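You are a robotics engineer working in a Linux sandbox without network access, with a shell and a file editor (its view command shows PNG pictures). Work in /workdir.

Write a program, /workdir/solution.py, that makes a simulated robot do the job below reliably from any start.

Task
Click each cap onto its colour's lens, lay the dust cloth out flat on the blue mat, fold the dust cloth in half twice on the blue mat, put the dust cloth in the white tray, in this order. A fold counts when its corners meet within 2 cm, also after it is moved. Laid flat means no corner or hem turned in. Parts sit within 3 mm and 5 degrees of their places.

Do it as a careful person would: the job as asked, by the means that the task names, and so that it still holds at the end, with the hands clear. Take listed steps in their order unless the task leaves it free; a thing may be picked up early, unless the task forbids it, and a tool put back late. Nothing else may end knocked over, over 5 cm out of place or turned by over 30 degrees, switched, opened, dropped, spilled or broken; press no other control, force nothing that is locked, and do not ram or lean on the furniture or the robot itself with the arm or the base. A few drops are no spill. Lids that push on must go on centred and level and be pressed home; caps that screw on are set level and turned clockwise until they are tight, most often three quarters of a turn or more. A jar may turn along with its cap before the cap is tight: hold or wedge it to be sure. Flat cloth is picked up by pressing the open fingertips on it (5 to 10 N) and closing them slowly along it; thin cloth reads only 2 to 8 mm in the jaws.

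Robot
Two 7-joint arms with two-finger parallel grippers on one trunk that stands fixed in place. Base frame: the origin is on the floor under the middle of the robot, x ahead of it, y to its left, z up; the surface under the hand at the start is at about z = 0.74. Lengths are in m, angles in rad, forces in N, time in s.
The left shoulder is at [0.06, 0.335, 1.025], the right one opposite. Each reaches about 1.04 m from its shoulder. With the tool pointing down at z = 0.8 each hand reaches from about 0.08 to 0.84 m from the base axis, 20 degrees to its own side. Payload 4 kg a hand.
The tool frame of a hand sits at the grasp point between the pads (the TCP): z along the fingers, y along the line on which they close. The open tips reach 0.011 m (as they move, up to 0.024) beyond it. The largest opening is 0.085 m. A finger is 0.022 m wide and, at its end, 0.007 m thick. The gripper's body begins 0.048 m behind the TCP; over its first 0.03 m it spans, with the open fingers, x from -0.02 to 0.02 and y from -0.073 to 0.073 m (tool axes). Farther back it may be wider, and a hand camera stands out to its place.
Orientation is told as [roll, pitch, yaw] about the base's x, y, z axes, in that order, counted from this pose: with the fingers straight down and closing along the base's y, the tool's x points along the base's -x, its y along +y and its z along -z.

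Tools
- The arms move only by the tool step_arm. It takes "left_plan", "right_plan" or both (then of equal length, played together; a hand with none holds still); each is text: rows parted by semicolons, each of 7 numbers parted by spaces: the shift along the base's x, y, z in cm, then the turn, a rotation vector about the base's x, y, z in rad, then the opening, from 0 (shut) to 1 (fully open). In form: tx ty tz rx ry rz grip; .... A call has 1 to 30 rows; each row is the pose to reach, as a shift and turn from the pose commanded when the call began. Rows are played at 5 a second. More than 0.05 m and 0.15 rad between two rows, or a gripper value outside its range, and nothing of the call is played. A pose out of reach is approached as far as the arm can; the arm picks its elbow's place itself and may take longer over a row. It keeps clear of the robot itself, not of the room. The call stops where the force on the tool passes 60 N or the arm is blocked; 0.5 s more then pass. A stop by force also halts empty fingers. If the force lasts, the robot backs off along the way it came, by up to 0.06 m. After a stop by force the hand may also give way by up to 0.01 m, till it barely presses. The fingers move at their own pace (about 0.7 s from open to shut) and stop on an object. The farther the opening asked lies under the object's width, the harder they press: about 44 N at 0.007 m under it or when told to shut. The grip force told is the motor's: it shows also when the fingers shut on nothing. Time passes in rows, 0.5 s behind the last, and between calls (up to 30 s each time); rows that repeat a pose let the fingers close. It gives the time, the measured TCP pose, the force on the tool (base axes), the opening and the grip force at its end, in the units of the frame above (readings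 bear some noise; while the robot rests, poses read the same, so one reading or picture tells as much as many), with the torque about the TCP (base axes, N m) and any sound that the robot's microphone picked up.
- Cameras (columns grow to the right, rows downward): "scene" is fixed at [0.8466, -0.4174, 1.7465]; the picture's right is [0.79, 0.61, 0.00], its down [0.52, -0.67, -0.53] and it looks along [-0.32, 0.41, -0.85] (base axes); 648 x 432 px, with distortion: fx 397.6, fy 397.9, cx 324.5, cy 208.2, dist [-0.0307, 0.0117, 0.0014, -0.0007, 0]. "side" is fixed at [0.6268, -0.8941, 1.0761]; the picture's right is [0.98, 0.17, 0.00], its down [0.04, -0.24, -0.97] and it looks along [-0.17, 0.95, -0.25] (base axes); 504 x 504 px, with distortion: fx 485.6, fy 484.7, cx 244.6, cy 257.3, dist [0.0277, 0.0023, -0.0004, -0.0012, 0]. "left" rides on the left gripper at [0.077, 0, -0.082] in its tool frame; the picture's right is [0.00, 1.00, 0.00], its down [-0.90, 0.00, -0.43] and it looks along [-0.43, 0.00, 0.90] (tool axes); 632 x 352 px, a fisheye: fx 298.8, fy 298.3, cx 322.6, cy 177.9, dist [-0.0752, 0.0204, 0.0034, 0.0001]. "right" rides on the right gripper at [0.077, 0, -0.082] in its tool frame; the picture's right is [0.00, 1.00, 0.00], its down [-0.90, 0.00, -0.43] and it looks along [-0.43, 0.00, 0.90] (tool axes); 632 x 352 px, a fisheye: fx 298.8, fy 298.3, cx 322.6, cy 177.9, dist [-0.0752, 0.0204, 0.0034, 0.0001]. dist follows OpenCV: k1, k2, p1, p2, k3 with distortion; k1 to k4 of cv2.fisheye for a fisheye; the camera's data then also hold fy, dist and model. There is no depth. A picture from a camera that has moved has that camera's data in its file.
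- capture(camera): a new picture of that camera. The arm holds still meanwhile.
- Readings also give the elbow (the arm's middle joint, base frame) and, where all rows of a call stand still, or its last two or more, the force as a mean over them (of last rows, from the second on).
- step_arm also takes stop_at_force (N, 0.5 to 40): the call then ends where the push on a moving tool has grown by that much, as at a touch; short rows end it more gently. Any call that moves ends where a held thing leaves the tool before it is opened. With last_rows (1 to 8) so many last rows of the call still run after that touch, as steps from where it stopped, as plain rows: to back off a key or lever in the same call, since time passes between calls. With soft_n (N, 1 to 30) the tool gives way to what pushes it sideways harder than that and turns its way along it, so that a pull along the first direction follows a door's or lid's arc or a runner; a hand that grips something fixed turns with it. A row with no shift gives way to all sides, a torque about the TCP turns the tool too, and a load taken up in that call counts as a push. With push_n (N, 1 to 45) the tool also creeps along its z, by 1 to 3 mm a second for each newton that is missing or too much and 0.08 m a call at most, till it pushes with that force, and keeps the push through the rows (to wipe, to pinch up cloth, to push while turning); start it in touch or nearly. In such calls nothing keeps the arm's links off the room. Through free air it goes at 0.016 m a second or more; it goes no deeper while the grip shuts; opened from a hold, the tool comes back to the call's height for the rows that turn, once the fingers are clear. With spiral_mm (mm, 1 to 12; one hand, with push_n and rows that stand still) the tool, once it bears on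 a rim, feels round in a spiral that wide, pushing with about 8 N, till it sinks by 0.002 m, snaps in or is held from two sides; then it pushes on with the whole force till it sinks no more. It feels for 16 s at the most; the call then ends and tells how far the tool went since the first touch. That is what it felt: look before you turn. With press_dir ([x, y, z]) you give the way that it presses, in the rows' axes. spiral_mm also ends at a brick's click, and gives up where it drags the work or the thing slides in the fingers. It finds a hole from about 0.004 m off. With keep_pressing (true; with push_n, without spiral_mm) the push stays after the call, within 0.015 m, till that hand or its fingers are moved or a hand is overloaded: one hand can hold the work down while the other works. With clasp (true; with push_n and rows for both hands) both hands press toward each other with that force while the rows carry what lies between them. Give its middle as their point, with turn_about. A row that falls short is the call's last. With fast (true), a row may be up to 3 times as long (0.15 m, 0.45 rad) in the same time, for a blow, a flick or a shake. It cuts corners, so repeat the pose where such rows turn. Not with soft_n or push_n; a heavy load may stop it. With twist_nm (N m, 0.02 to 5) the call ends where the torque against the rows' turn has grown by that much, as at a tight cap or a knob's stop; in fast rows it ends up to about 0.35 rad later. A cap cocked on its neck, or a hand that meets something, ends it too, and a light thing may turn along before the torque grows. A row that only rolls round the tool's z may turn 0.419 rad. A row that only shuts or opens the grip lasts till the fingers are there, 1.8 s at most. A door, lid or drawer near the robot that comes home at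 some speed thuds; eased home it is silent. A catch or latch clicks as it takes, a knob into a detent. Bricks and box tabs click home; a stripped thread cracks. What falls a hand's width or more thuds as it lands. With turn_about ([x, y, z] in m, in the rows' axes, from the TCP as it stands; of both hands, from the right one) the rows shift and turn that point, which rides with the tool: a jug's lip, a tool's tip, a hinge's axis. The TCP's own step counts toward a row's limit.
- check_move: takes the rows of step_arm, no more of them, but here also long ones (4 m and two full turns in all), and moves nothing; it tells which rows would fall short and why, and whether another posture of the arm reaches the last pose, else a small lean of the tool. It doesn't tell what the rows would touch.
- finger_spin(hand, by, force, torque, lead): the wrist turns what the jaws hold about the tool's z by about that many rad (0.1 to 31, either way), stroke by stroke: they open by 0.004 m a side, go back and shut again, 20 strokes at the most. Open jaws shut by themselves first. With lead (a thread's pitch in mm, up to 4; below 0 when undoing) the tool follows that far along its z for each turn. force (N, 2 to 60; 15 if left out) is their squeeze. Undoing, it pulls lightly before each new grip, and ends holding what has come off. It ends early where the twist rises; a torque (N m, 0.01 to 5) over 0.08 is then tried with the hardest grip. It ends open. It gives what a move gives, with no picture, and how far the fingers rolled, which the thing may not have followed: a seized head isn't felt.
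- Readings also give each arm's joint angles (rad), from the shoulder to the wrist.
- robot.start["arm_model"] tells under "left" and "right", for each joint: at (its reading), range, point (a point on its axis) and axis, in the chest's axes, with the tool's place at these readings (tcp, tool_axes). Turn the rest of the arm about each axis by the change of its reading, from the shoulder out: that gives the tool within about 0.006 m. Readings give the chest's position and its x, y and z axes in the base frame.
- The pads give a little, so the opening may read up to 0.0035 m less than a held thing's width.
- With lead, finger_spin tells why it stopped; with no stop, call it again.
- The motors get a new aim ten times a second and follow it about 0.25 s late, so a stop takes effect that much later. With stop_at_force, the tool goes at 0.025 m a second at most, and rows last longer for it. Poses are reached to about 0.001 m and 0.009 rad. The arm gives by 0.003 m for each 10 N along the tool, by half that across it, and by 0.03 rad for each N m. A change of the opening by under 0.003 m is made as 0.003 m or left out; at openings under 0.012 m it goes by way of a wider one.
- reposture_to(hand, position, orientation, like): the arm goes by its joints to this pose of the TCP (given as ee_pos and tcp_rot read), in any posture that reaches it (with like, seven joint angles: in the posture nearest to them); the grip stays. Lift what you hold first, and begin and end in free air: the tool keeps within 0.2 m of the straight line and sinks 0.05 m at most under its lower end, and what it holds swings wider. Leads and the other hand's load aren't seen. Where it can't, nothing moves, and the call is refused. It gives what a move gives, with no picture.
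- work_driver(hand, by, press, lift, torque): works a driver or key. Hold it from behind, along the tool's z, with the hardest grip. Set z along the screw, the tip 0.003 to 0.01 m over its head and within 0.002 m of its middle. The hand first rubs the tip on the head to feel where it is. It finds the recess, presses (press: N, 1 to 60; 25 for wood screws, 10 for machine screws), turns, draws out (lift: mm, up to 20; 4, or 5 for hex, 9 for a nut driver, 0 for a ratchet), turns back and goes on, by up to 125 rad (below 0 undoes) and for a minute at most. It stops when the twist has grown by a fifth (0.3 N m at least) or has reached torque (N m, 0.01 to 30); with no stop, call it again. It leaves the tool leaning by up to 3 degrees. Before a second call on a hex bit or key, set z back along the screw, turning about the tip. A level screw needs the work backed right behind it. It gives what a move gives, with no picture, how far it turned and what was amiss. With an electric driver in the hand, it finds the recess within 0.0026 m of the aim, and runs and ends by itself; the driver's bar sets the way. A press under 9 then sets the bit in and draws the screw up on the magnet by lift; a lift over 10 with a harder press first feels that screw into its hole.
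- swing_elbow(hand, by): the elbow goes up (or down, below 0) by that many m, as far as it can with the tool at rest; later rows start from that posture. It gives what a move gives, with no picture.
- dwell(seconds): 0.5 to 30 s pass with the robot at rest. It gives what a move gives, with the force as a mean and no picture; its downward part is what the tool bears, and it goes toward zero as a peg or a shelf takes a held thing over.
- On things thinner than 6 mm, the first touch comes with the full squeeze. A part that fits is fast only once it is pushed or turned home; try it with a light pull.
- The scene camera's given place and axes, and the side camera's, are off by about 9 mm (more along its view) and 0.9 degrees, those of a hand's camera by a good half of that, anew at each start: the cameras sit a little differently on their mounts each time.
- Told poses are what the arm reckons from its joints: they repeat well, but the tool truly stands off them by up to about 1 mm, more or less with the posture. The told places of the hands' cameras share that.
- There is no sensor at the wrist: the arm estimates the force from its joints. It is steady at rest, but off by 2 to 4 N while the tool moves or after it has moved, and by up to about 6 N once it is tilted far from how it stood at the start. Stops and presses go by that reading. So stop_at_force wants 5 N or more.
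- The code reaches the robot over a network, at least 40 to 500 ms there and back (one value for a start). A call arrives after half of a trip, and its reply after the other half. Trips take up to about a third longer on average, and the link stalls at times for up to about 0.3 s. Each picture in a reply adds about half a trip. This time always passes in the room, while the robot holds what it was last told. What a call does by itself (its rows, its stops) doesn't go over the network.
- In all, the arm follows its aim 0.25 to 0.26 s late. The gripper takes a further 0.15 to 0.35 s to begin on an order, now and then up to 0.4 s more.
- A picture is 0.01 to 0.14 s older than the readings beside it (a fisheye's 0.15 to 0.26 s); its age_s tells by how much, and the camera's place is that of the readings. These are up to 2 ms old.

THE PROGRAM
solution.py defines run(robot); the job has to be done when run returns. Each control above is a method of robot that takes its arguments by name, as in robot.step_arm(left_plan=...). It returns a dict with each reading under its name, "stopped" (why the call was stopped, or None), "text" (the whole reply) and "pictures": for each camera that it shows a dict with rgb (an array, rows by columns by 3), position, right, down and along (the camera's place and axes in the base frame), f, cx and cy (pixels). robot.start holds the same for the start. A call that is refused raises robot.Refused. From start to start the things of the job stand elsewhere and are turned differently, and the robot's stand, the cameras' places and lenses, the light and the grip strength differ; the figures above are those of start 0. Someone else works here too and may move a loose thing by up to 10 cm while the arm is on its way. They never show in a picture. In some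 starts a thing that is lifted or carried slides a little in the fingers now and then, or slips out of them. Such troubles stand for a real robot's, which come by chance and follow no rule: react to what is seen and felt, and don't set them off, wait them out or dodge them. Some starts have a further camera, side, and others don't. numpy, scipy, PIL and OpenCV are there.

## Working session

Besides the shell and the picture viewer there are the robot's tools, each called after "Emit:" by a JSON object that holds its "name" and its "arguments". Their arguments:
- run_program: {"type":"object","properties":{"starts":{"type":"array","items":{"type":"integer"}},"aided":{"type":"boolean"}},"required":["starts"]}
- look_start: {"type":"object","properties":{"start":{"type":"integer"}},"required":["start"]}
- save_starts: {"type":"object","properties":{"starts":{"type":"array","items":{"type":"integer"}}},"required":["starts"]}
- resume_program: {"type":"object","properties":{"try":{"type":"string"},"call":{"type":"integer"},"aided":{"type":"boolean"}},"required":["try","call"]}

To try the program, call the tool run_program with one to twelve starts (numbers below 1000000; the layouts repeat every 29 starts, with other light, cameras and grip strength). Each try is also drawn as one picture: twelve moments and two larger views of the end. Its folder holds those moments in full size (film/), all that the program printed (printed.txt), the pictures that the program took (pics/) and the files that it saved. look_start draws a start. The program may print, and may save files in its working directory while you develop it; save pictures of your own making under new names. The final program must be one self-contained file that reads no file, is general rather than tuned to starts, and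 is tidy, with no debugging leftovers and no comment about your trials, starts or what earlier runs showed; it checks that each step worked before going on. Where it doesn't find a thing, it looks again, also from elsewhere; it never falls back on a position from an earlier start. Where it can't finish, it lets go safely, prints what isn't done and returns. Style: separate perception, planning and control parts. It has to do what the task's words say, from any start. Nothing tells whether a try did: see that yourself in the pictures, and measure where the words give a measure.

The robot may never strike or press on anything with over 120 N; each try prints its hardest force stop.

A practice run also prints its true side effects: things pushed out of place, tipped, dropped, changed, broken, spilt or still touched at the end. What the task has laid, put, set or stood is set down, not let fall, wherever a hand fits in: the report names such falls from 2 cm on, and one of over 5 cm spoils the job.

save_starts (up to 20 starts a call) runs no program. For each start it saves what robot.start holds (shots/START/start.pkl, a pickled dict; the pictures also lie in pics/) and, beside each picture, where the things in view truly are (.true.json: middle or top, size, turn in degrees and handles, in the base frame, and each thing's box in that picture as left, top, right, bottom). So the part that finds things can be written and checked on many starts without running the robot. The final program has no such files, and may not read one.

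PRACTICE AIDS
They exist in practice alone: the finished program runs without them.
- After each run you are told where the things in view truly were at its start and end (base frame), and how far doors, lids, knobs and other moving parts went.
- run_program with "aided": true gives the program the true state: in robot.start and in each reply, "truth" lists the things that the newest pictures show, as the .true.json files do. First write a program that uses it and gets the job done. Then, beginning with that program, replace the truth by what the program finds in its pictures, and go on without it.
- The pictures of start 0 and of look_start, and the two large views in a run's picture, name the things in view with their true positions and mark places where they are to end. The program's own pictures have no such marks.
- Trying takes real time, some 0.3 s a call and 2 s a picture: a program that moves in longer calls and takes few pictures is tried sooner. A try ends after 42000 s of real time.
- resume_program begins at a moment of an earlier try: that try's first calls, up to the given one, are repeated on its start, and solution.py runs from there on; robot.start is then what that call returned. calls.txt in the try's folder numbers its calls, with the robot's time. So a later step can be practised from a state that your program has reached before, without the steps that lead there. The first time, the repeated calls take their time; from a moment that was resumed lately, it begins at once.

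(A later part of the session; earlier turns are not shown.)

Emit:
{"name": "run_program", "arguments": {"starts": [0,2,4,5,6,8,10,11], "aided": true}}

```text
start 0: the program ran to its end; ended at 375 s after 199 calls; force stops 0; side effects: none; picture: runs/072_start0/film.png
truly, at the start (base frame, m): purple lens cap middle [0.678, -0.304, 0.746], turned -99.0 degrees; red lens cap middle [0.549, -0.31, 0.746], turned -93.0 degrees; yellow lens cap middle [0.474, -0.306, 0.746], turned -72.0 degrees; green lens cap middle [0.754, -0.298, 0.746], turned -80.0 degrees; blue lens cap middle [0.472, -0.378, 0.746], turned 99.0 degrees; dust cloth middle [0.632, 0.123, 0.751], its own corners [[0.472, -0.053, 0.743], [0.631, -0.012, 0.743], [0.796, 0.29, 0.761], [0.654, 0.249, 0.743]], 39% lying open; blue mat top [0.675, 0.09, 0.742], turned -90.0 degrees; white tray top [0.618, 0.49, 0.744], turned -83.0 degrees; chamber cover middle [0.58, -0.47, 0.757], turned -90.0 degrees; scrap tray middle [0.72, -0.47, 0.751], turned -90.0 degrees
truly, at the end (base frame, m): purple lens cap middle [0.678, -0.304, 0.746], turned -99.0 degrees; red lens cap middle [0.549, -0.31, 0.746], turned -93.0 degrees; yellow lens cap middle [0.474, -0.306, 0.746], turned -72.0 degrees; green lens cap middle [0.754, -0.298, 0.746], turned -80.0 degrees; blue lens cap middle [0.472, -0.378, 0.746], turned 99.0 degrees; dust cloth middle [0.557, -0.024, 0.747], its own corners [[0.505, -0.126, 0.743], [0.491, -0.12, 0.75], [0.513, -0.124, 0.746], [0.506, -0.124, 0.745]], 27% lying open; blue mat top [0.675, 0.09, 0.742], turned -90.0 degrees; white tray top [0.618, 0.49, 0.744], turned -83.0 degrees; chamber cover middle [0.58, -0.47, 0.757], turned -90.0 degrees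; white tray middle [0.618, 0.49, 0.755], turned -83.0 degrees; scrap tray middle [0.72, -0.47, 0.751], turned -90.0 degrees
cloth: the fingers missed the middle of an edge
cloth: it has been moved
cloth: the second fold is askew

start 2: the program ran to its end; ended at 302 s after 134 calls; force stops 0; side effects: none; picture: runs/072_start2/film.png
truly, at the start (base frame, m): purple lens cap middle [0.605, -0.489, 0.746], turned 126.0 degrees; red lens cap middle [0.674, -0.447, 0.746], turned -110.0 degrees; yellow lens cap middle [0.461, -0.474, 0.746], turned 21.0 degrees; green lens cap middle [0.743, -0.454, 0.746], turned -83.0 degrees; blue lens cap middle [0.536, -0.446, 0.746], turned -97.0 degrees; dust cloth middle [0.643, -0.078, 0.751], its own corners [[0.497, -0.265, 0.743], [0.652, -0.212, 0.743], [0.798, 0.099, 0.763], [0.656, 0.049, 0.743]], 39% lying open; blue mat top [0.675, -0.06, 0.742], turned -90.0 degrees; white tray top [0.658, 0.339, 0.744], turned -93.0 degrees; chamber cover middle [0.58, -0.62, 0.757], turned -90.0 degrees
truly, at the end (base frame, m): purple lens cap middle [0.605, -0.489, 0.746], turned 126.0 degrees; red lens cap middle [0.674, -0.447, 0.746], turned -110.0 degrees; yellow lens cap middle [0.461, -0.474, 0.746], turned 21.0 degrees; green lens cap middle [0.743, -0.454, 0.746], turned -83.0 degrees; blue lens cap middle [0.536, -0.446, 0.746], turned -97.0 degrees; dust cloth middle [0.772, -0.001, 0.748], its own corners [[0.733, 0.07, 0.744], [0.871, -0.164, 0.743], [0.574, -0.029, 0.751], [0.708, 0.107, 0.743]], 52% lying open; blue mat top [0.675, -0.06, 0.742], turned -90.0 degrees; white tray top [0.658, 0.339, 0.744], turned -93.0 degrees; chamber cover middle [0.58, -0.62, 0.757],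 turned -90.0 degrees; white tray middle [0.658, 0.339, 0.755], turned -93.0 degrees; scrap tray middle [0.72, -0.62, 0.751], turned -90.0 degrees
cloth: the second fold is askew
cloth: an arm could not go on
cloth: an arm could not go on

start 4: the program crashed; ended at 269 s after 131 calls; force stops 0; side effects: lc cloth is still touched; picture: runs/072_start4/film.png
truly, at the start (base frame, m): purple lens cap middle [0.671, -0.426, 0.746], turned -11.0 degrees; red lens cap middle [0.643, -0.478, 0.746], turned -110.0 degrees; yellow lens cap middle [0.497, -0.482, 0.746], turned 124.0 degrees; green lens cap middle [0.738, -0.486, 0.746], turned -13.0 degrees; blue lens cap middle [0.562, -0.482, 0.746], turned -177.0 degrees; dust cloth middle [0.682, -0.032, 0.751], its own corners [[0.506, -0.194, 0.743], [0.668, -0.167, 0.743], [0.862, 0.118, 0.761], [0.715, 0.091, 0.743]], 39% lying open; blue mat top [0.675, -0.06, 0.742], turned -90.0 degrees; white tray top [0.59, 0.328, 0.744], turned -94.0 degrees; chamber cover middle [0.58, -0.62, 0.757], turned -90.0 degrees; scrap tray middle [0.72, -0.62, 0.751], turned -90.0 degrees
truly, at the end (base frame, m): purple lens cap middle [0.671, -0.426, 0.746], turned -11.0 degrees; red lens cap middle [0.643, -0.478, 0.746], turned -110.0 degrees; yellow lens cap middle [0.497, -0.482, 0.746], turned 124.0 degrees; green lens cap middle [0.738, -0.486, 0.746], turned -13.0 degrees; blue lens cap middle [0.562, -0.482, 0.746], turned -177.0 degrees; dust cloth middle [0.653, -0.122, 0.764], its own corners [[0.62, -0.08, 0.743], [0.7, -0.201, 0.743], [0.732, -0.225, 0.743], [0.63, -0.075, 0.745]], 27% lying open; blue mat top [0.675, -0.06, 0.742], turned -90.0 degrees; white tray top [0.59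, 0.328, 0.744], turned -94.0 degrees; white tray middle [0.59, 0.328, 0.755], turned -94.0 degrees; microscope leaflet middle [0.901, -0.54, 0.873], turned 90.0 degrees; scrap tray middle [0.72, -0.62, 0.751], turned -90.0 degrees; chamber cover middle [0.58, -0.62, 0.757], turned -90.0 degrees
cloth: the second fold is askew
cloth: the fingers closed on nothing
cloth: an arm could not go on
Traceback (most recent call last):
  File "solution.py", line 1524, in finish
    self.fold_again(self.fold_once(*self.lay_flat()))
                                    ~~~~~~~~~~~~~^^
  File "solution.py", line 1678, in lay_flat
    self.spread(outline, corners)
    ~~~~~~~~~~~^^^^^^^^^^^^^^^^^^
  File "solution.py", line 1629, in spread
    corners["left"] = self.take_corner("left", corners["left"], outline)
                      ~~~~~~~~~~~~~~~~^^^^^^^^^^^^^^^^^^^^^^^^^^^^^^^^^^
  File "solution.py", line 1617, in take_corner
    self.arms.follow([{hand: nip_pose(nip, 0.13)._replace(grip=1)}])
    ~~~~~~~~~~~~~~~~^^^^^^^^^^^^^^^^^^^^^^^^^^^^^^^^^^^^^^^^^^^^^^^^
  File "solution.py", line 1223, in follow
    self.play(rows, **options)
    ~~~~~~~~~^^^^^^^^^^^^^^^^^
  File "solution.py", line 1207, in play
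    raise Trouble("an arm could not go on")
<run_path>.Trouble: an arm could not go on

During handling of the above exception, another exception occurred:

Traceback (most recent call last):
  File "solution.py", line 1874, in run
    log('DONE',W.finish())
               ~~~~~~~~^^
  File "solution.py", line 1530, in finish
    self.let_go()
    ~~~~~~~~~~~^^
  File "solution.py", line 1554, in let_go
    self.slip_off(hand)
    ~~~~~~~~~~~~~^^^^^^
  File "solution.py", line 1547, in slip_off
    self.arms.follow([{hand: pose}, {hand: back}, {hand: back._replace(p=point(back.p, max(back.p[2], TABLE_Z + 0.16)))}])
    ~~~~~~~~~~~~~~~~^^^^^^^^^^^^^^^^^^^^^^^^^^^^^^^^^^^^^^^^^^^^^^^^^^^^^^^^^^^^^^^^^^^^^^^^^^^^^^^^^^^^^^^^^^^^^^^^^^^^^^
  File "solution.py", line 1223, in follow
    self.play(rows, **options)
    ~~~~~~~~~^^^^^^^^^^^^^^^^^
  File "solution.py", line 1207, in play
    raise Trouble("an arm could not go on")
<run_path>.Trouble: an arm could not go on

start 5: the program crashed; ended at 205 s after 109 calls; force stops 0; side effects: lc cloth is still touched; picture: runs/072_start5/film.png
truly, at the start (base frame, m): purple lens cap middle [0.689, -0.5, 0.746], turned -97.0 degrees; red lens cap middle [0.638, -0.474, 0.746], turned -36.0 degrees; yellow lens cap middle [0.476, -0.456, 0.746], turned 136.0 degrees; green lens cap middle [0.747, -0.465, 0.746], turned 13.0 degrees; blue lens cap middle [0.55, -0.464, 0.746], turned -94.0 degrees; dust cloth middle [0.68, -0.08, 0.751], its own corners [[0.527, -0.262, 0.743], [0.684, -0.214, 0.743], [0.839, 0.092, 0.763], [0.696, 0.047, 0.743]], 39% lying open; blue mat top [0.675, -0.06, 0.742], turned -90.0 degrees; white tray top [0.597, 0.33, 0.744], turned -93.0 degrees; chamber cover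 middle [0.58, -0.62, 0.757], turned -90.0 degrees; scrap tray middle [0.72, -0.62, 0.751], turned -90.0 degrees; white tray middle [0.597, 0.33, 0.755], turned -93.0 degrees
truly, at the end (base frame, m): purple lens cap middle [0.689, -0.5, 0.746], turned -97.0 degrees; red lens cap middle [0.638, -0.474, 0.746], turned -36.0 degrees; yellow lens cap middle [0.476, -0.456, 0.746], turned 136.0 degrees; green lens cap middle [0.747, -0.465, 0.746], turned 13.0 degrees; blue lens cap middle [0.55, -0.464, 0.746], turned -94.0 degrees; dust cloth middle [0.67, -0.107, 0.761], its own corners [[0.64, -0.117, 0.743], [0.665, -0.236, 0.775], [0.672, -0.23, 0.78], [0.662, -0.112, 0.743]], 32% lying open; blue mat top [0.675, -0.06, 0.742], turned -90.0 degrees; white tray top [0.597, 0.33, 0.744], turned -93.0 degrees; microscope leaflet middle [0.901, -0.54, 0.873], turned 90.0 degrees; scrap tray middle [0.72, -0.62, 0.751], turned -90.0 degrees; chamber cover middle [0.58, -0.62, 0.757], turned -90.0 degrees; yellow patch plug middle [1.137, -0.153, 0.746], turned 90.0 degrees; yellow patch plug middle [1.137, -0.193, 0.746], turned 90.0 degrees; white patch plug middle [1.137, -0.115, 0.746], turned 90.0 degrees; white patch plug middle [1.137, -0.075, 0.746], turned 90.0 degrees
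cloth: the second fold is askew
cloth: an arm could not go on
Traceback (most recent call last):
  File "solution.py", line 1524, in finish
    self.fold_again(self.fold_once(*self.lay_flat()))
                                    ~~~~~~~~~~~~~^^
  File "solution.py", line 1678, in lay_flat
    self.spread(outline, corners)
    ~~~~~~~~~~~^^^^^^^^^^^^^^^^^^
  File "solution.py", line 1629, in spread
    corners["left"] = self.take_corner("left", corners["left"], outline)
                      ~~~~~~~~~~~~~~~~^^^^^^^^^^^^^^^^^^^^^^^^^^^^^^^^^^
  File "solution.py", line 1613, in take_corner
    self.pinch({hand: nip}, outline, 0.05)
    ~~~~~~~~~~^^^^^^^^^^^^^^^^^^^^^^^^^^^^
  File "solution.py", line 1588, in pinch
    self.arms.follow([{hand: nip_pose(nip, 0.004) for hand, nip in nips.items()}], stop_at_force=15)
    ~~~~~~~~~~~~~~~~^^^^^^^^^^^^^^^^^^^^^^^^^^^^^^^^^^^^^^^^^^^^^^^^^^^^^^^^^^^^^^^^^^^^^^^^^^^^^^^^
  File "solution.py", line 1223, in follow
    self.play(rows, **options)
    ~~~~~~~~~^^^^^^^^^^^^^^^^^
  File "solution.py", line 1207, in play
    raise Trouble("an arm could not go on")
<run_path>.Trouble: an arm could not go on

During handling of the above exception, another exception occurred:

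Traceback (most recent call last):
  File "solution.py", line 1874, in run
    log('DONE',W.finish())
               ~~~~~~~~^^
  File "solution.py", line 1530, in finish
    self.let_go()
    ~~~~~~~~~~~^^
  File "solution.py", line 1554, in let_go
    self.slip_off(hand)
    ~~~~~~~~~~~~~^^^^^^
  File "solution.py", line 1547, in slip_off
    self.arms.follow([{hand: pose}, {hand: back}, {hand: back._replace(p=point(back.p, max(back.p[2], TABLE_Z + 0.16)))}])
    ~~~~~~~~~~~~~~~~^^^^^^^^^^^^^^^^^^^^^^^^^^^^^^^^^^^^^^^^^^^^^^^^^^^^^^^^^^^^^^^^^^^^^^^^^^^^^^^^^^^^^^^^^^^^^^^^^^^^^^
  File "solution.py", line 1223, in follow
    self.play(rows, **options)
    ~~~~~~~~~^^^^^^^^^^^^^^^^^
  File "solution.py", line 1207, in play
    raise Trouble("an arm could not go on")
<run_path>.Trouble: an arm could not go on

start 6: the program crashed; ended at 362 s after 185 calls; force stops 0; side effects: none; picture: runs/072_start6/film.png
truly, at the start (base frame, m): purple lens cap middle [0.639, -0.476, 0.746], turned -38.0 degrees; red lens cap middle [0.642, -0.535, 0.746], turned 106.0 degrees; yellow lens cap middle [0.476, -0.527, 0.746], turned -172.0 degrees; green lens cap middle [0.753, -0.498, 0.746], turned -91.0 degrees; blue lens cap middle [0.537, -0.498, 0.746], turned -89.0 degrees; dust cloth middle [0.678, -0.07, 0.751], its own corners [[0.54, -0.264, 0.743], [0.694, -0.205, 0.743], [0.821, 0.115, 0.762], [0.683, 0.057, 0.743]], 39% lying open; blue mat top [0.675, -0.11, 0.742], turned -90.0 degrees; white tray top [0.72, 0.288, 0.744], turned -89.0 degrees; chamber cover middle [0.58, -0.67, 0.757], turned -90.0 degrees; scrap tray middle [0.72, -0.67, 0.751], turned -90.0 degrees
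truly, at the end (base frame, m): purple lens cap middle [0.639, -0.476, 0.746], turned -38.0 degrees; red lens cap middle [0.642, -0.535, 0.746], turned 106.0 degrees; yellow lens cap middle [0.476, -0.527, 0.746], turned -172.0 degrees; green lens cap middle [0.753, -0.498, 0.746], turned -91.0 degrees; blue lens cap middle [0.537, -0.498, 0.746], turned -89.0 degrees; dust cloth middle [0.563, -0.119, 0.749], its own corners [[0.51, -0.22, 0.743], [0.507, -0.212, 0.747], [0.511, -0.207, 0.746], [0.51, -0.215, 0.745]], 25% lying open; blue mat top [0.675, -0.11, 0.742], turned -90.0 degrees; white tray top [0.72, 0.288, 0.744], turned -89.0 degrees; white tray middle [0.72, 0.288, 0.755], turned -89.0 degrees
cloth: the fingers got no hold of a corner
cloth: an arm could not go on
Traceback (most recent call last):
  File "solution.py", line 1524, in finish
    self.fold_again(self.fold_once(*self.lay_flat()))
    ~~~~~~~~~~~~~~~^^^^^^^^^^^^^^^^^^^^^^^^^^^^^^^^^^
  File "solution.py", line 1730, in fold_again
    self.arms.follow(plan.release(landing[-1]), step=0.015)
    ~~~~~~~~~~~~~~~~^^^^^^^^^^^^^^^^^^^^^^^^^^^^^^^^^^^^^^^
  File "solution.py", line 1223, in follow
    self.play(rows, **options)
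    ~~~~~~~~~^^^^^^^^^^^^^^^^^
  File "solution.py", line 1207, in play
    raise Trouble("an arm could not go on")
<run_path>.Trouble: an arm could not go on

During handling of the above exception, another exception occurred:

Traceback (most recent call last):
  File "solution.py", line 1874, in run
    log('DONE',W.finish())
               ~~~~~~~~^^
  File "solution.py", line 1530, in finish
    self.let_go()
    ~~~~~~~~~~~^^
  File "solution.py", line 1554, in let_go
    self.slip_off(hand)
    ~~~~~~~~~~~~~^^^^^^
  File "solution.py", line 1547, in slip_off
    self.arms.follow([{hand: pose}, {hand: back}, {hand: back._replace(p=point(back.p, max(back.p[2], TABLE_Z + 0.16)))}])
    ~~~~~~~~~~~~~~~~^^^^^^^^^^^^^^^^^^^^^^^^^^^^^^^^^^^^^^^^^^^^^^^^^^^^^^^^^^^^^^^^^^^^^^^^^^^^^^^^^^^^^^^^^^^^^^^^^^^^^^
  File "solution.py", line 1223, in follow
    self.play(rows, **options)
    ~~~~~~~~~^^^^^^^^^^^^^^^^^
  File "solution.py", line 1207, in play
    raise Trouble("an arm could not go on")
<run_path>.Trouble: an arm could not go on

start 8: the program ran to its end; ended at 238 s after 130 calls; force stops 0; side effects: none; picture: runs/072_start8/film.png
truly, at the start (base frame, m): purple lens cap middle [0.692, -0.31, 0.746], turned 9.0 degrees; red lens cap middle [0.477, -0.403, 0.746], turned -41.0 degrees; yellow lens cap middle [0.51, -0.294, 0.746], turned -5.0 degrees; green lens cap middle [0.762, -0.327, 0.746], turned 72.0 degrees; blue lens cap middle [0.573, -0.312, 0.746], turned -97.0 degrees; dust cloth middle [0.673, 0.112, 0.751], its own corners [[0.528, -0.075, 0.743], [0.683, -0.023, 0.743], [0.826, 0.291, 0.76], [0.685, 0.24, 0.743]], 39% lying open; blue mat top [0.675, 0.09, 0.742], turned -90.0 degrees; white tray top [0.592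, 0.49, 0.744], turned -88.0 degrees; chamber cover middle [0.58, -0.47, 0.757], turned -90.0 degrees; ceramic reflector middle [0.6, -0.97, 0.755], turned -90.0 degrees
truly, at the end (base frame, m): purple lens cap middle [0.692, -0.31, 0.746], turned 9.0 degrees; red lens cap middle [0.477, -0.403, 0.746], turned -41.0 degrees; yellow lens cap middle [0.51, -0.294, 0.746], turned -5.0 degrees; green lens cap middle [0.762, -0.327, 0.746], turned 72.0 degrees; blue lens cap middle [0.573, -0.312, 0.746], turned -97.0 degrees; dust cloth middle [0.646, 0.041, 0.746], its own corners [[0.844, -0.014, 0.743], [0.82, 0.137, 0.743], [0.446, 0.171, 0.743], [0.477, -0.124, 0.743]], 85% lying open; blue mat top [0.675, 0.09, 0.742], turned -90.0 degrees; white tray top [0.592, 0.49, 0.744], turned -88.0 degrees; chamber cover middle [0.58, -0.47, 0.757], turned -90.0 degrees; white tray middle [0.592, 0.49, 0.755], turned -88.0 degrees; scrap tray middle [0.72, -0.47, 0.751], turned -90.0 degrees
cloth: an arm could not go on
cloth: it has been moved
cloth: it has been moved

start 10: the program ran to its end; ended at 482 s after 254 calls; force stops 0; side effects: none; picture: runs/072_start10/film.png
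truly, at the start (base frame, m): purple lens cap middle [0.492, -0.493, 0.746], turned 87.0 degrees; red lens cap middle [0.463, -0.393, 0.746], turned 129.0 degrees; yellow lens cap middle [0.538, -0.421, 0.746], turned -98.0 degrees; green lens cap middle [0.746, -0.416, 0.746], turned -86.0 degrees; blue lens cap middle [0.662, -0.394, 0.746], turned -164.0 degrees; dust cloth middle [0.634, 0.02, 0.751], its own corners [[0.554, -0.204, 0.743], [0.687, -0.106, 0.743], [0.722, 0.237, 0.761], [0.605, 0.144, 0.743]], 39% lying open; blue mat top [0.675, -0.01, 0.742], turned -90.0 degrees; white tray top [0.602, 0.39, 0.744], turned -89.0 degrees; chamber cover middle [0.58, -0.57, 0.757], turned -90.0 degrees; scrap tray middle [0.72, -0.57, 0.751], turned -90.0 degrees
truly, at the end (base frame, m): purple lens cap middle [0.492, -0.493, 0.746], turned 87.0 degrees; red lens cap middle [0.463, -0.393, 0.746], turned 129.0 degrees; yellow lens cap middle [0.538, -0.421, 0.746], turned -98.0 degrees; green lens cap middle [0.746, -0.416, 0.746], turned -86.0 degrees; blue lens cap middle [0.662, -0.394, 0.746], turned -164.0 degrees; dust cloth middle [0.688, 0.015, 0.755], its own corners [[0.664, -0.12, 0.743], [0.688, -0.126, 0.743], [0.732, 0.211, 0.746], [0.657, 0.124, 0.743]], 31% lying open; blue mat top [0.675, -0.01, 0.742], turned -90.0 degrees; white tray top [0.602, 0.39, 0.744], turned -89.0 degrees; chamber cover middle [0.58, -0.57, 0.757], turned -90.0 degrees; white tray middle [0.602, 0.39, 0.755], turned -89.0 degrees; scrap tray middle [0.72, -0.57, 0.751], turned -90.0 degrees
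cloth: the second fold is askew
cloth: a move was refused: row 1 steps farther than a row can; nothing moved
cloth: the fingers got no hold of a corner

start 11: the program crashed; ended at 145 s after 89 calls; force stops 0; side effects: none; picture: runs/072_start11/film.png
truly, at the start (base frame, m): purple lens cap middle [0.668, -0.382, 0.746], turned -58.0 degrees; red lens cap middle [0.583, -0.361, 0.746], turned -135.0 degrees; yellow lens cap middle [0.457, -0.303, 0.746], turned 86.0 degrees; green lens cap middle [0.515, -0.344, 0.746], turned 5.0 degrees; blue lens cap middle [0.478, -0.424, 0.746], turned -132.0 degrees; dust cloth middle [0.643, 0.032, 0.751], its own corners [[0.534, -0.18, 0.743], [0.676, -0.097, 0.743], [0.76, 0.236, 0.761], [0.631, 0.159, 0.743]], 38% lying open; blue mat top [0.675, 0.04, 0.742], turned -90.0 degrees; white tray top [0.603, 0.418, 0.744], turned -91.0 degrees; chamber cover middle [0.58, -0.52, 0.757], turned -90.0 degrees; scrap tray middle [0.72, -0.52, 0.751], turned -90.0 degrees; white tray middle [0.603, 0.418, 0.755], turned -91.0 degrees
truly, at the end (base frame, m): purple lens cap middle [0.668, -0.382, 0.746], turned -58.0 degrees; red lens cap middle [0.583, -0.361, 0.746], turned -135.0 degrees; yellow lens cap middle [0.457, -0.303, 0.746], turned 86.0 degrees; green lens cap middle [0.515, -0.344, 0.746], turned 5.0 degrees; blue lens cap middle [0.478, -0.424, 0.746], turned -132.0 degrees; dust cloth middle [0.668, 0.016, 0.747], its own corners [[0.843, -0.059, 0.743], [0.829, 0.121, 0.744], [0.483, 0.162, 0.743], [0.498, -0.137, 0.743]], 81% lying open; blue mat top [0.675, 0.04, 0.742], turned -90.0 degrees; white tray top [0.603, 0.418, 0.744], turned -91.0 degrees; yellow patch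 plug middle [1.137, -0.053, 0.746], turned 90.0 degrees; white patch plug middle [1.137, -0.015, 0.746], turned 90.0 degrees; yellow patch plug middle [1.137, -0.093, 0.746], turned 90.0 degrees; white patch plug middle [1.137, 0.025, 0.746], turned 90.0 degrees; red patch plug middle [1.137, 0.063, 0.746], turned 90.0 degrees; green patch plug middle [1.137, 0.141, 0.746], turned 90.0 degrees; red patch plug middle [1.137, 0.103, 0.746], turned 90.0 degrees; green patch plug middle [1.137, 0.181, 0.746], turned 90.0 degrees
cloth: an arm could not go on
Traceback (most recent call last):
  File "solution.py", line 1524, in finish
    self.fold_again(self.fold_once(*self.lay_flat()))
                                    ~~~~~~~~~~~~~^^
  File "solution.py", line 1675, in lay_flat
    self.smooth(outline)
    ~~~~~~~~~~~^^^^^^^^^
  File "solution.py", line 1661, in smooth
    self.stroke(stretching_strokes(sheet, outline, self.mat))
    ~~~~~~~~~~~^^^^^^^^^^^^^^^^^^^^^^^^^^^^^^^^^^^^^^^^^^^^^^
  File "solution.py", line 1650, in stroke
    self.arms.follow([{hand: palm_pose(hand, start, 0.004) for hand, (start, _) in strokes.items()}])
    ~~~~~~~~~~~~~~~~^^^^^^^^^^^^^^^^^^^^^^^^^^^^^^^^^^^^^^^^^^^^^^^^^^^^^^^^^^^^^^^^^^^^^^^^^^^^^^^^^
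  File "solution.py", line 1223, in follow
    self.play(rows, **options)
    ~~~~~~~~~^^^^^^^^^^^^^^^^^
  File "solution.py", line 1207, in play
    raise Trouble("an arm could not go on")
<run_path>.Trouble: an arm could not go on

During handling of the above exception, another exception occurred:

Traceback (most recent call last):
  File "solution.py", line 1874, in run
    log('DONE',W.finish())
               ~~~~~~~~^^
  File "solution.py", line 1530, in finish
    self.let_go()
    ~~~~~~~~~~~^^
  File "solution.py", line 1554, in let_go
    self.slip_off(hand)
    ~~~~~~~~~~~~~^^^^^^
  File "solution.py", line 1547, in slip_off
    self.arms.follow([{hand: pose}, {hand: back}, {hand: back._replace(p=point(back.p, max(back.p[2], TABLE_Z + 0.16)))}])
    ~~~~~~~~~~~~~~~~^^^^^^^^^^^^^^^^^^^^^^^^^^^^^^^^^^^^^^^^^^^^^^^^^^^^^^^^^^^^^^^^^^^^^^^^^^^^^^^^^^^^^^^^^^^^^^^^^^^^^^
  File "solution.py", line 1223, in follow
    self.play(rows, **options)
    ~~~~~~~~~^^^^^^^^^^^^^^^^^
  File "solution.py", line 1207, in play
    raise Trouble("an arm could not go on")
<run_path>.Trouble: an arm could not go on
```

```bash
cd /workdir; for s in 0 2 4 5 6 10; do echo "== $s"; grep -A9 "^half" runs/072_start$s/log.txt | grep "^half\|scoop\|lower\|landed\|released\|folded\|STEP" | cut -c1-175; grep "CLOTH half" runs/072_start$s/log.txt | cut -c1-80; done
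```

```text
== 0
half [532 49 380 199 301] True ([-0.4 3.0] [-1.9 -1.1 0.1 2.0 3.8] 531)
 scoop overhang 0.0344 (r c1 w2.9 [-12.8 0.4 -17.5])
 lower moved ([-5.0 16.2] [1.3 2.1])
  landed [1.3 1.3] [4.3 12.0] [3.8 15.6] [2.6 4.0]
  released [7.2 -4.9] [-2.8 6.6] [15.3 -6.6] [9.0 -3.6]
folded [557 -26 406 201 150] area 1.070 False ([1.5 6.0] [-5.5 -2.9 0.5 406 572] 595)
 CLOTH half t316 [496 -124 747] [403 157 725] 21:7 30:4 open 0.51 top 0.772
== 2
half [530 -2.9 405 198 300] True ([-0.7 1.8] [-1.8 -1.2 -0.0 1.4 2.1] 496)
 scoop overhang 0.0372 (r c1 w2.5 [-15.4 0.7 -17.9])
 lower moved ([-5.7 0.1] [1.4 4.1])
  landed [1.6 -6.6] [7.4 10.4] [5.0 12.5] [1.4 -4.4]
  released [2.5 -7.0] [4.4 3.0] [8.7 5.6] [3.2 -5.2]
folded [557 -75 466 197 151] area 1.031 False ([-2.0 6.5] [-3.9 -1.6 0.4 480 685] 823)
 CLOTH half t116 [498 -175 744] [404 104 718] 21:4 30:3 open 0.52 top 0.768
== 4
half [537 3.4 389 198 299] True ([-1.1 1.0] [-1.7 -1.2 -0.0 1.2 2.1] 495)
 scoop overhang 0.0315 (r c1 w2.5 [-15.6 0.6 -13.0])
 lower moved ([-4.5 6.9] [0.3 4.2])
  landed [-1.6 -1.0] [3.6 8.7] [3.0 12.3] [-1.2 -0.1]
  released [5.1 -8.2] [-0.5 9.4] [15.1 -2.7] [6.8 -6.8]
folded [565 -66 441 197 154] area 1.055 False ([-1.6 9.8] [-3.9 -2.2 0.7 505 686] 808)
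 CLOTH half t104 [501 -169 746] [405 111 730] 21:4 30:2 open 0.51 top 0.770
== 5
half [535 4.0 403 197 301] True ([-1.6 3.2] [-1.4 -1.1 0.0 1.4 2.2] 498)
 scoop overhang 0.0349 (r c1 w2.9 [-10.0 -0.0 -21])
 lower moved ([-4.6 -0.4] [-1.8 3.6])
  landed [-1.0 -5.3] [4.4 16.2] [4.9 14.9] [0.3 0.6]
  released [3.0 -5.9] [1.0 7.8] [16.8 1.5] [4.0 -0.9]
folded [565 -70 385 196 151] area 1.058 False ([-2.8 6.8] [-4.0 -1.7 1.0 483 645] 829)
 CLOTH half t101 [502 -174 744] [404 104 722] 21:7 30:6 open 0.52 top 0.771
== 6
half [532 -46 393 198 300] True ([-1.0 1.7] [-1.4 -1.2 0.1 1.3 4.2] 498)
 scoop overhang 0.0367 (r c1 w2.2 [-14.6 0.6 -14.3])
 lower moved ([-1.0 17.7] [2.7 1.5])
  landed [-0.3 -1.3] [7.0 10.6] [3.0 13.8] [2.9 2.6]
  STEP t=358.1  (right hand out of reach, approached as far as the arm can: row 3 (row 3: joint 4 at its end (1 is at the shoulder); short by 0.009 m and 0.0 rad)) r [0.4716, 
  STEP t=362.2  (right hand out of reach, approached as far as the arm can: row 2 (row 2: joint 4 at its end (1 is at the shoulder); short by 0.02 m and 0.0 rad)) r [0.4696, -
 CLOTH half t326 [497 -222 743] [405 62 727] 21:6 30:6 open 0.51 top 0.768
== 10
half [532 43 408 199 300] True ([-0.3 2.0] [-1.7 -1.2 0.0 1.6 2.2] 513)
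 scoop overhang 0.0360 (r c1 w2.8 [-14.3 0.7 -19.1])
 lower moved ([-6.1 15.1] [-0.1 -5.9])
  landed [-2.3 -0.0] [2.3 10.0] [1.2 14.1] [0.6 2.9]
  released [-0.9 0.3] [-4.2 4.5] [-3.1 0.5] [1.5 2.5]
folded [552 -33 476 200 151] area 1.063 False ([0.9 6.6] [-6.3 -1.4 0.9 520 686] 844)
 CLOTH half t94 [497 -132 744] [399 145 727] 21:5 30:4 open 0.52 top 0.769
```

```bash
cd /workdir; for s in 2 4 5 6 8 10 11; do echo "== $s"; grep -B1 "TROUBLE an arm\|TROUBLE a move" runs/072_start$s/log.txt | grep STEP | sed 's/approached as far as the arm can//; s/(1 is at the shoulder)//' | cut -c1-330; done
```

```text
== 2
  STEP t=265.2  (GAP 0.007 right hand out of reach, : row 11 (row 11: the arm would meet the other arm; short by 0.018 m and 0.052 rad)) r [0.8623, 0.0881, 0.8266] F[1.0, -0.7, 0.6] w0.0381
  STEP t=288.4  (GAP 0.011 right hand out of reach, : row 11 (row 11: the arm would meet the other arm; short by 0.01 m and 0.035 rad)) r [0.8657, 0.0924, 0.8227] F[0.3, -1.4, 0.8] w0.0384
== 4
  STEP t=266.5  (left hand out of reach, : row 1 (row 1: joint 4 at its end ; short by 0.033 m and 0.0 rad)) l [0.6591, 0.014, 0.7999] F[0.3, 1.4, -2.2] w0.0853
== 5
  STEP t=203.0  (GAP -0.019 left hand out of reach, : row 2 (row 2: the arm would meet the other arm; short by 0.025 m and 0.0 rad)) l [0.7449, -0.1673, 0.7965] F[0.8, 1.8, 0.9] w0.0389
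== 6
  STEP t=358.1  (right hand out of reach, : row 3 (row 3: joint 4 at its end ; short by 0.009 m and 0.0 rad)) r [0.4716, -0.2019, 0.7742] F[1.5, 0.8, -0.1] w0.0104 | l [0.6544, -0.1102, 0.7811] F[-1.2, 2.3, 1.6] w0.0019
== 8
  STEP t=146.8 stopped in row 2 (left hand): the arm was blocked (hand on the other arm); the commanded pose is now the measu (GAP -0.038) l [0.8057, 0.1458, 0.8154] F[1.3, -0.2, -0.8] w0.0000 | r [0.8153, -0.0271, 0.8163] F[2.8, 0.6, -1.2] w0.0000
== 10
== 11
  STEP t=142.4  (GAP -0.044 left hand out of reach, : row 2 (row 2: the arm would meet the other arm; short by 0.01 m and 0.0 rad)) l [0.8187, 0.1241, 0.7792] F[5.1, 35.5, -3.0] w0.0000 | r [0.8302, -0.058, 0.7809] F[-4.3, -33.1, 1.0] w0.0000
```

```bash
cd /workdir && wc -l src/*.py && cat src/00_head.py src/16_cloth.py
```

```text
   67 src/00_head.py
   97 src/10_see.py
  124 src/12_table.py
  172 src/14_caps.py
  155 src/16_cloth.py
   45 src/18_tray.py
   96 src/20_kin.py
   20 src/21_survey.py
   70 src/22_capplan.py
  294 src/24_clothplan.py
  127 src/30_arms.py
   37 src/35_site.py
  194 src/40_capjob.py
  284 src/50_clothjob.py
   88 src/90_dev.py
 1870 total
"""Caps the lenses, spreads the dust cloth, folds it twice and puts it in the tray."""
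import re
from collections import namedtuple

import cv2
import numpy as np
from scipy import ndimage
from scipy.spatial.transform import Rotation

HANDS = ("left", "right")
UP = np.array([0.0, 0.0, 1.0])
TABLE_Z = 0.74
MAT_Z = 0.742

DEBUG = {}  # DEV
Pose = namedtuple("Pose", "p R grip")


class Trouble(Exception):
    """A step did not go as planned."""


def unit(v):
    v = np.asarray(v, float)
    return v / np.linalg.norm(v)


def heading(angle):
    return np.array([np.cos(angle), np.sin(angle)])


def azimuth(v):
    return float(np.arctan2(v[1], v[0]))


def wrap(angle, period=2 * np.pi):
    return (angle + period / 2) % period - period / 2


def point(xy, z):
    return np.array([xy[0], xy[1], z], float)


def turn(vector):
    return Rotation.from_rotvec(vector).as_matrix()


def turn_between(first, second):
    return Rotation.from_matrix(second @ first.T).as_rotvec()


def fit(errors, guess, spread, tolerances):
    """Least squares that ignores outliers; each value is expected within its spread of the guess."""
    guess, spread = np.array(guess, float), np.array(spread, float)
    values = guess.copy()
    for tolerance in tolerances:
        error = errors(values)
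        slopes = np.column_stack([(errors(values + step) - error) * 100 for step in np.diag(spread) / 100])
        weighted = slopes.T * (0.1 * tolerance ** 2 / (tolerance ** 2 + error ** 2) ** 2)
        values -= spread * np.linalg.solve(weighted @ slopes + np.eye(len(values)),
                                           weighted @ error + (values - guess) / spread)
    return values


def narrowing(first, last, steps=12):
    return [*np.geomspace(first, last, steps), last, last]



# ---------------------------------------------------------------------------
# Perception: the cloth
# ---------------------------------------------------------------------------

CLOTH_SIZE = np.array([0.398, 0.298])
HALF_SIZE = CLOTH_SIZE / [2, 1]
QUARTER_SIZE = CLOTH_SIZE / 2 - [0, 0.005]
FOLD_PLAY = 0.013
# A corner of an outline: the azimuths of its edges, counter-clockwise ahead and behind, and how far from square it is.
Corner = namedtuple("Corner", "xy ahead behind flaw")


def cloth_and_bare(view, mat):
    """The pixels that show the cloth, and those that show what it lies on. On the mat, all that is warm is cloth."""
    rows, columns = view.hsv.shape[:2]
    coarse = view.on_level(view.bearings(np.mgrid[2:columns:4, 2:rows:4].T), MAT_Z)
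    on_mat = cv2.resize(mat.outside(coarse).reshape(-1, (columns + 1) // 4), (columns, rows)) < -0.006
    blue = view.paint("mat")
    lit = view.hsv[..., 2] > 0.7 * np.median(np.append(view.hsv[..., 2][blue & on_mat], 0.4))
    table = view.paint("table") & (view.hsv[..., 1] < 0.33) & ~on_mat
    return view.paint("cloth") | view.paint("warm") & on_mat & lit, (blue | table) & lit


def cloth_rim(view, mat):
    """The exact points where a view shows the cloth ending on what it lies on."""
    cloth, bare = cloth_and_bare(view, mat)
    pixels = view.edges("cloth")
    pixels = pixels[within(grown(cloth, 3) & grown(bare, 4), pixels)]
    return view.on_level(view.bearings(pixels), MAT_Z + 0.002) if len(pixels) else np.zeros((0, 2))


def to_middle(rim, xy, outward):
    """The way from a place near an edge of the cloth, along that edge, to its middle; None where its ends do not show."""
    axes = Rectangle(0, 0, outward, 0, 0).axes
    out, along = axes @ (rim - xy).T
    ends = [along[(np.abs(out + 0.012) < 0.016) & (way * along > 0.08)] for way in (1, -1)]
    DEBUG["ends"] = [np.median(end) for end in ends if len(end)]  # DEV
    return axes[1] * np.mean([np.median(end) for end in ends]) if min(map(len, ends)) > 5 else None


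def outermost(view, near, outward):
    """The corner of the lying cloth near a place that juts out farthest in a direction, seen from that side."""
    pixels = np.argwhere(grown(grown(view.paint("cloth"), -2), 2))[:, ::-1]
    xy = view.on_level(view.bearings(pixels), MAT_Z + 0.003) if len(pixels) else np.zeros((0, 2))
    xy = xy[np.linalg.norm(xy - near, axis=1) < 0.05]
    if len(xy) < 200:
        raise Trouble("a corner of the lower half is not in sight")
    return xy[np.argsort(xy @ outward)[-5:]].mean(0)


class Outline:
    """The cloth's outline from above, as some views agree on it."""

    def __init__(self, views, mat):
        self.mat = mat
        self.chart = chart = Chart(mat.middle - [0.36, 0.42], mat.middle + [0.26, 0.62], 0.002)
        drawn = np.max([chart.draw(view, np.dstack(cloth_and_bare(view, mat)), MAT_Z) for view in views], 0)
        found = patches(grown(grown((drawn[..., 0] > 0.3) & (drawn[..., 1] < 0.8), -1), 1), 1500)
        if not found:
            raise Trouble("the cloth is not in sight")
        self.mask = ndimage.binary_fill_holes(grown(grown(found[0], 2), -2))
        self.area = self.mask.sum() * chart.cell ** 2
        self.depths = chart.cell * np.where(self.mask, ndimage.distance_transform_edt(self.mask) - 0.5,
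                                            0.5 - ndimage.distance_transform_edt(~self.mask))
        cells = max(cv2.findContours(np.uint8(self.mask), cv2.RETR_EXTERNAL, cv2.CHAIN_APPROX_NONE)[0], key=len)
        self.border = evenly(chart.place(cells[:, 0, ::-1]), chart.cell)
        rim = np.vstack([cloth_rim(view, mat) for view in views])
        self.rim = rim[np.abs(self.depth(rim)) < 0.005]

    def depth(self, xy):
        """How far points lie inside the outline; below 0 outside."""
        return self.chart.read(self.depths, np.clip(xy, self.chart.xy[0, 0], self.chart.xy[-1, -1]))

    def corners(self):
        """The outline's points that may be corners of the cloth, in counter-clockwise order."""
        ahead, behind = (np.roll(self.border, shift, 0) - self.border for shift in (-10, 10))
        angles = (np.arctan2(*behind.T[::-1]) - np.arctan2(*ahead.T[::-1])) % (2 * np.pi)
        sharpest = (angles == ndimage.minimum_filter1d(angles, 17, mode="wrap")) & (angles < 2.25)
        found = []
        for index in np.nonzero(sharpest)[0]:
            sides = [line_through(self.border[(index + way * np.arange(3, 15)) % len(angles)]) for way in (1, -1)]
            (first, ahead, bent), (second, behind, more_bent) = sides
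            share = np.linalg.lstsq(np.array([ahead, -behind]).T, second - first, rcond=None)[0][0]
            xy = first + share * ahead
            if np.linalg.norm(xy - self.border[index]) > 0.008:
                xy = self.border[index]
            skew = abs(wrap(azimuth(behind) - azimuth(ahead) - np.pi / 2))
            found.append(Corner(xy, azimuth(ahead), azimuth(behind), skew + 200 * (bent + more_bent)))
        return found

    def sheet(self, size, guess=None, beyond=0.0):
        """The rectangle of about this size that fits the part of the outline beyond some x."""
        guess = guess or Rectangle.around(self.border)
        rim = self.rim[self.rim[:, 0] > beyond]
        return Rectangle(*fit(lambda values: Rectangle(*values).outside(rim), [*guess[:3], *size],
                              [0.02, 0.02, 0.1, 0.01, 0.01], narrowing(0.02, 0.002)))

    def corner_near(self, xy, radius, flaw=9.0):
        """The squarest corner near a place, or None."""
        near = [corner for corner in self.corners() if np.linalg.norm(corner.xy - xy) < radius and corner.flaw < flaw]
        return min(near, key=lambda corner: corner.flaw, default=None)

    def least_spans(self, corners):
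        """The least length and the least width between facing points of the edges that join four corners."""
        count = len(self.border)
        ends = [np.linalg.norm(self.border - xy, axis=1).argmin() for xy in corners]
        sides = [self.border[np.int32(first + np.linspace(0.04, 0.96, 24) * ((last - first) % count)) % count]
                 for first, last in zip(ends, np.roll(ends, -1))]
        return np.array([np.linalg.norm(sides[k] - sides[k + 2][::-1], axis=1).min() for k in (1, 0)])

    def flat_corners(self):
        """The cloth's corners if it lies flat on the mat, lengthwise, with nothing turned in; else None."""
        corners = [self.corner_near(xy, 0.025, 0.55) for xy in self.sheet(CLOTH_SIZE).corners]
        DEBUG["flat"] = ["%.2f" % k.flaw if k else "-" for k in corners]  # DEV
        if None in corners:
            return None
        corners = np.array([corner.xy for corner in corners])
        DEBUG["flat"] += [self.least_spans(corners), self.mat.outside(corners).max()]  # DEV
        flat = np.all(self.least_spans(corners) > CLOTH_SIZE - [0.008, 0.012]) and self.mat.outside(corners).max() < 0.002
        return corners if flat else None

    def fits(self, sheet, size, beyond=0.0):
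        """Whether a sheet fitted to the outline has the size that it should, and nothing juts out from it."""
        off = sheet.outside(self.rim[self.rim[:, 0] > beyond])
        DEBUG["fits"] = (np.array(sheet[3:]) - size, np.percentile(off, [2, 10, 50, 90, 98]), len(off))  # DEV
        return np.all(np.abs(sheet[3:] - size) < FOLD_PLAY) and np.percentile(off, 98) < FOLD_PLAY

    def matches(self, view, xy, radius):
        """Whether a later view, also one from close by, shows the cloth round a place as it was."""
        cloth, bare = (mask[::4, ::4].ravel() for mask in cloth_and_bare(view, self.mat))
        rays = view.bearings(np.argwhere(np.ones(view.hsv[::4, ::4, 0].shape))[:, ::-1] * 4)
        depths = [self.depth(view.on_level(rays, MAT_Z + height)) for height in (0, 0.01, 0.02, 0.03)]
        near = np.linalg.norm(view.on_level(rays, MAT_Z) - xy, axis=1) < radius
        wrong = cloth & (np.max(depths, 0) < -0.007) | bare & (depths[0] > 0.007)
        DEBUG["match"] = "%.3f" % ((wrong & near).sum() / ((cloth | bare) & near).sum())  # DEV
        return (wrong & near).sum() < 0.03 * ((cloth | bare) & near).sum()


def evenly(loop, spacing):
    """A closed line smoothed, turned counter-clockwise and evenly spaced."""
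    loop = ndimage.gaussian_filter1d(loop, 1, axis=0, mode="wrap")
    if cv2.contourArea(np.float32(loop), oriented=True) < 0:
        loop = loop[::-1]
    loop = np.vstack([loop, loop[:1]])
    way = np.append(0, np.cumsum(np.linalg.norm(np.diff(loop, axis=0), axis=1)))
    return np.column_stack([np.interp(np.arange(0, way[-1], spacing), way, values) for values in loop.T])


def line_through(points):
    """The middle of some points, their direction from the first to the last, and their scatter across it."""
    middle = points.mean(0)
    _, spreads, (way, _) = np.linalg.svd(points - middle)
    return middle, way * np.sign(way @ (points[-1] - points[0])), spreads[1] / np.sqrt(len(points))
```

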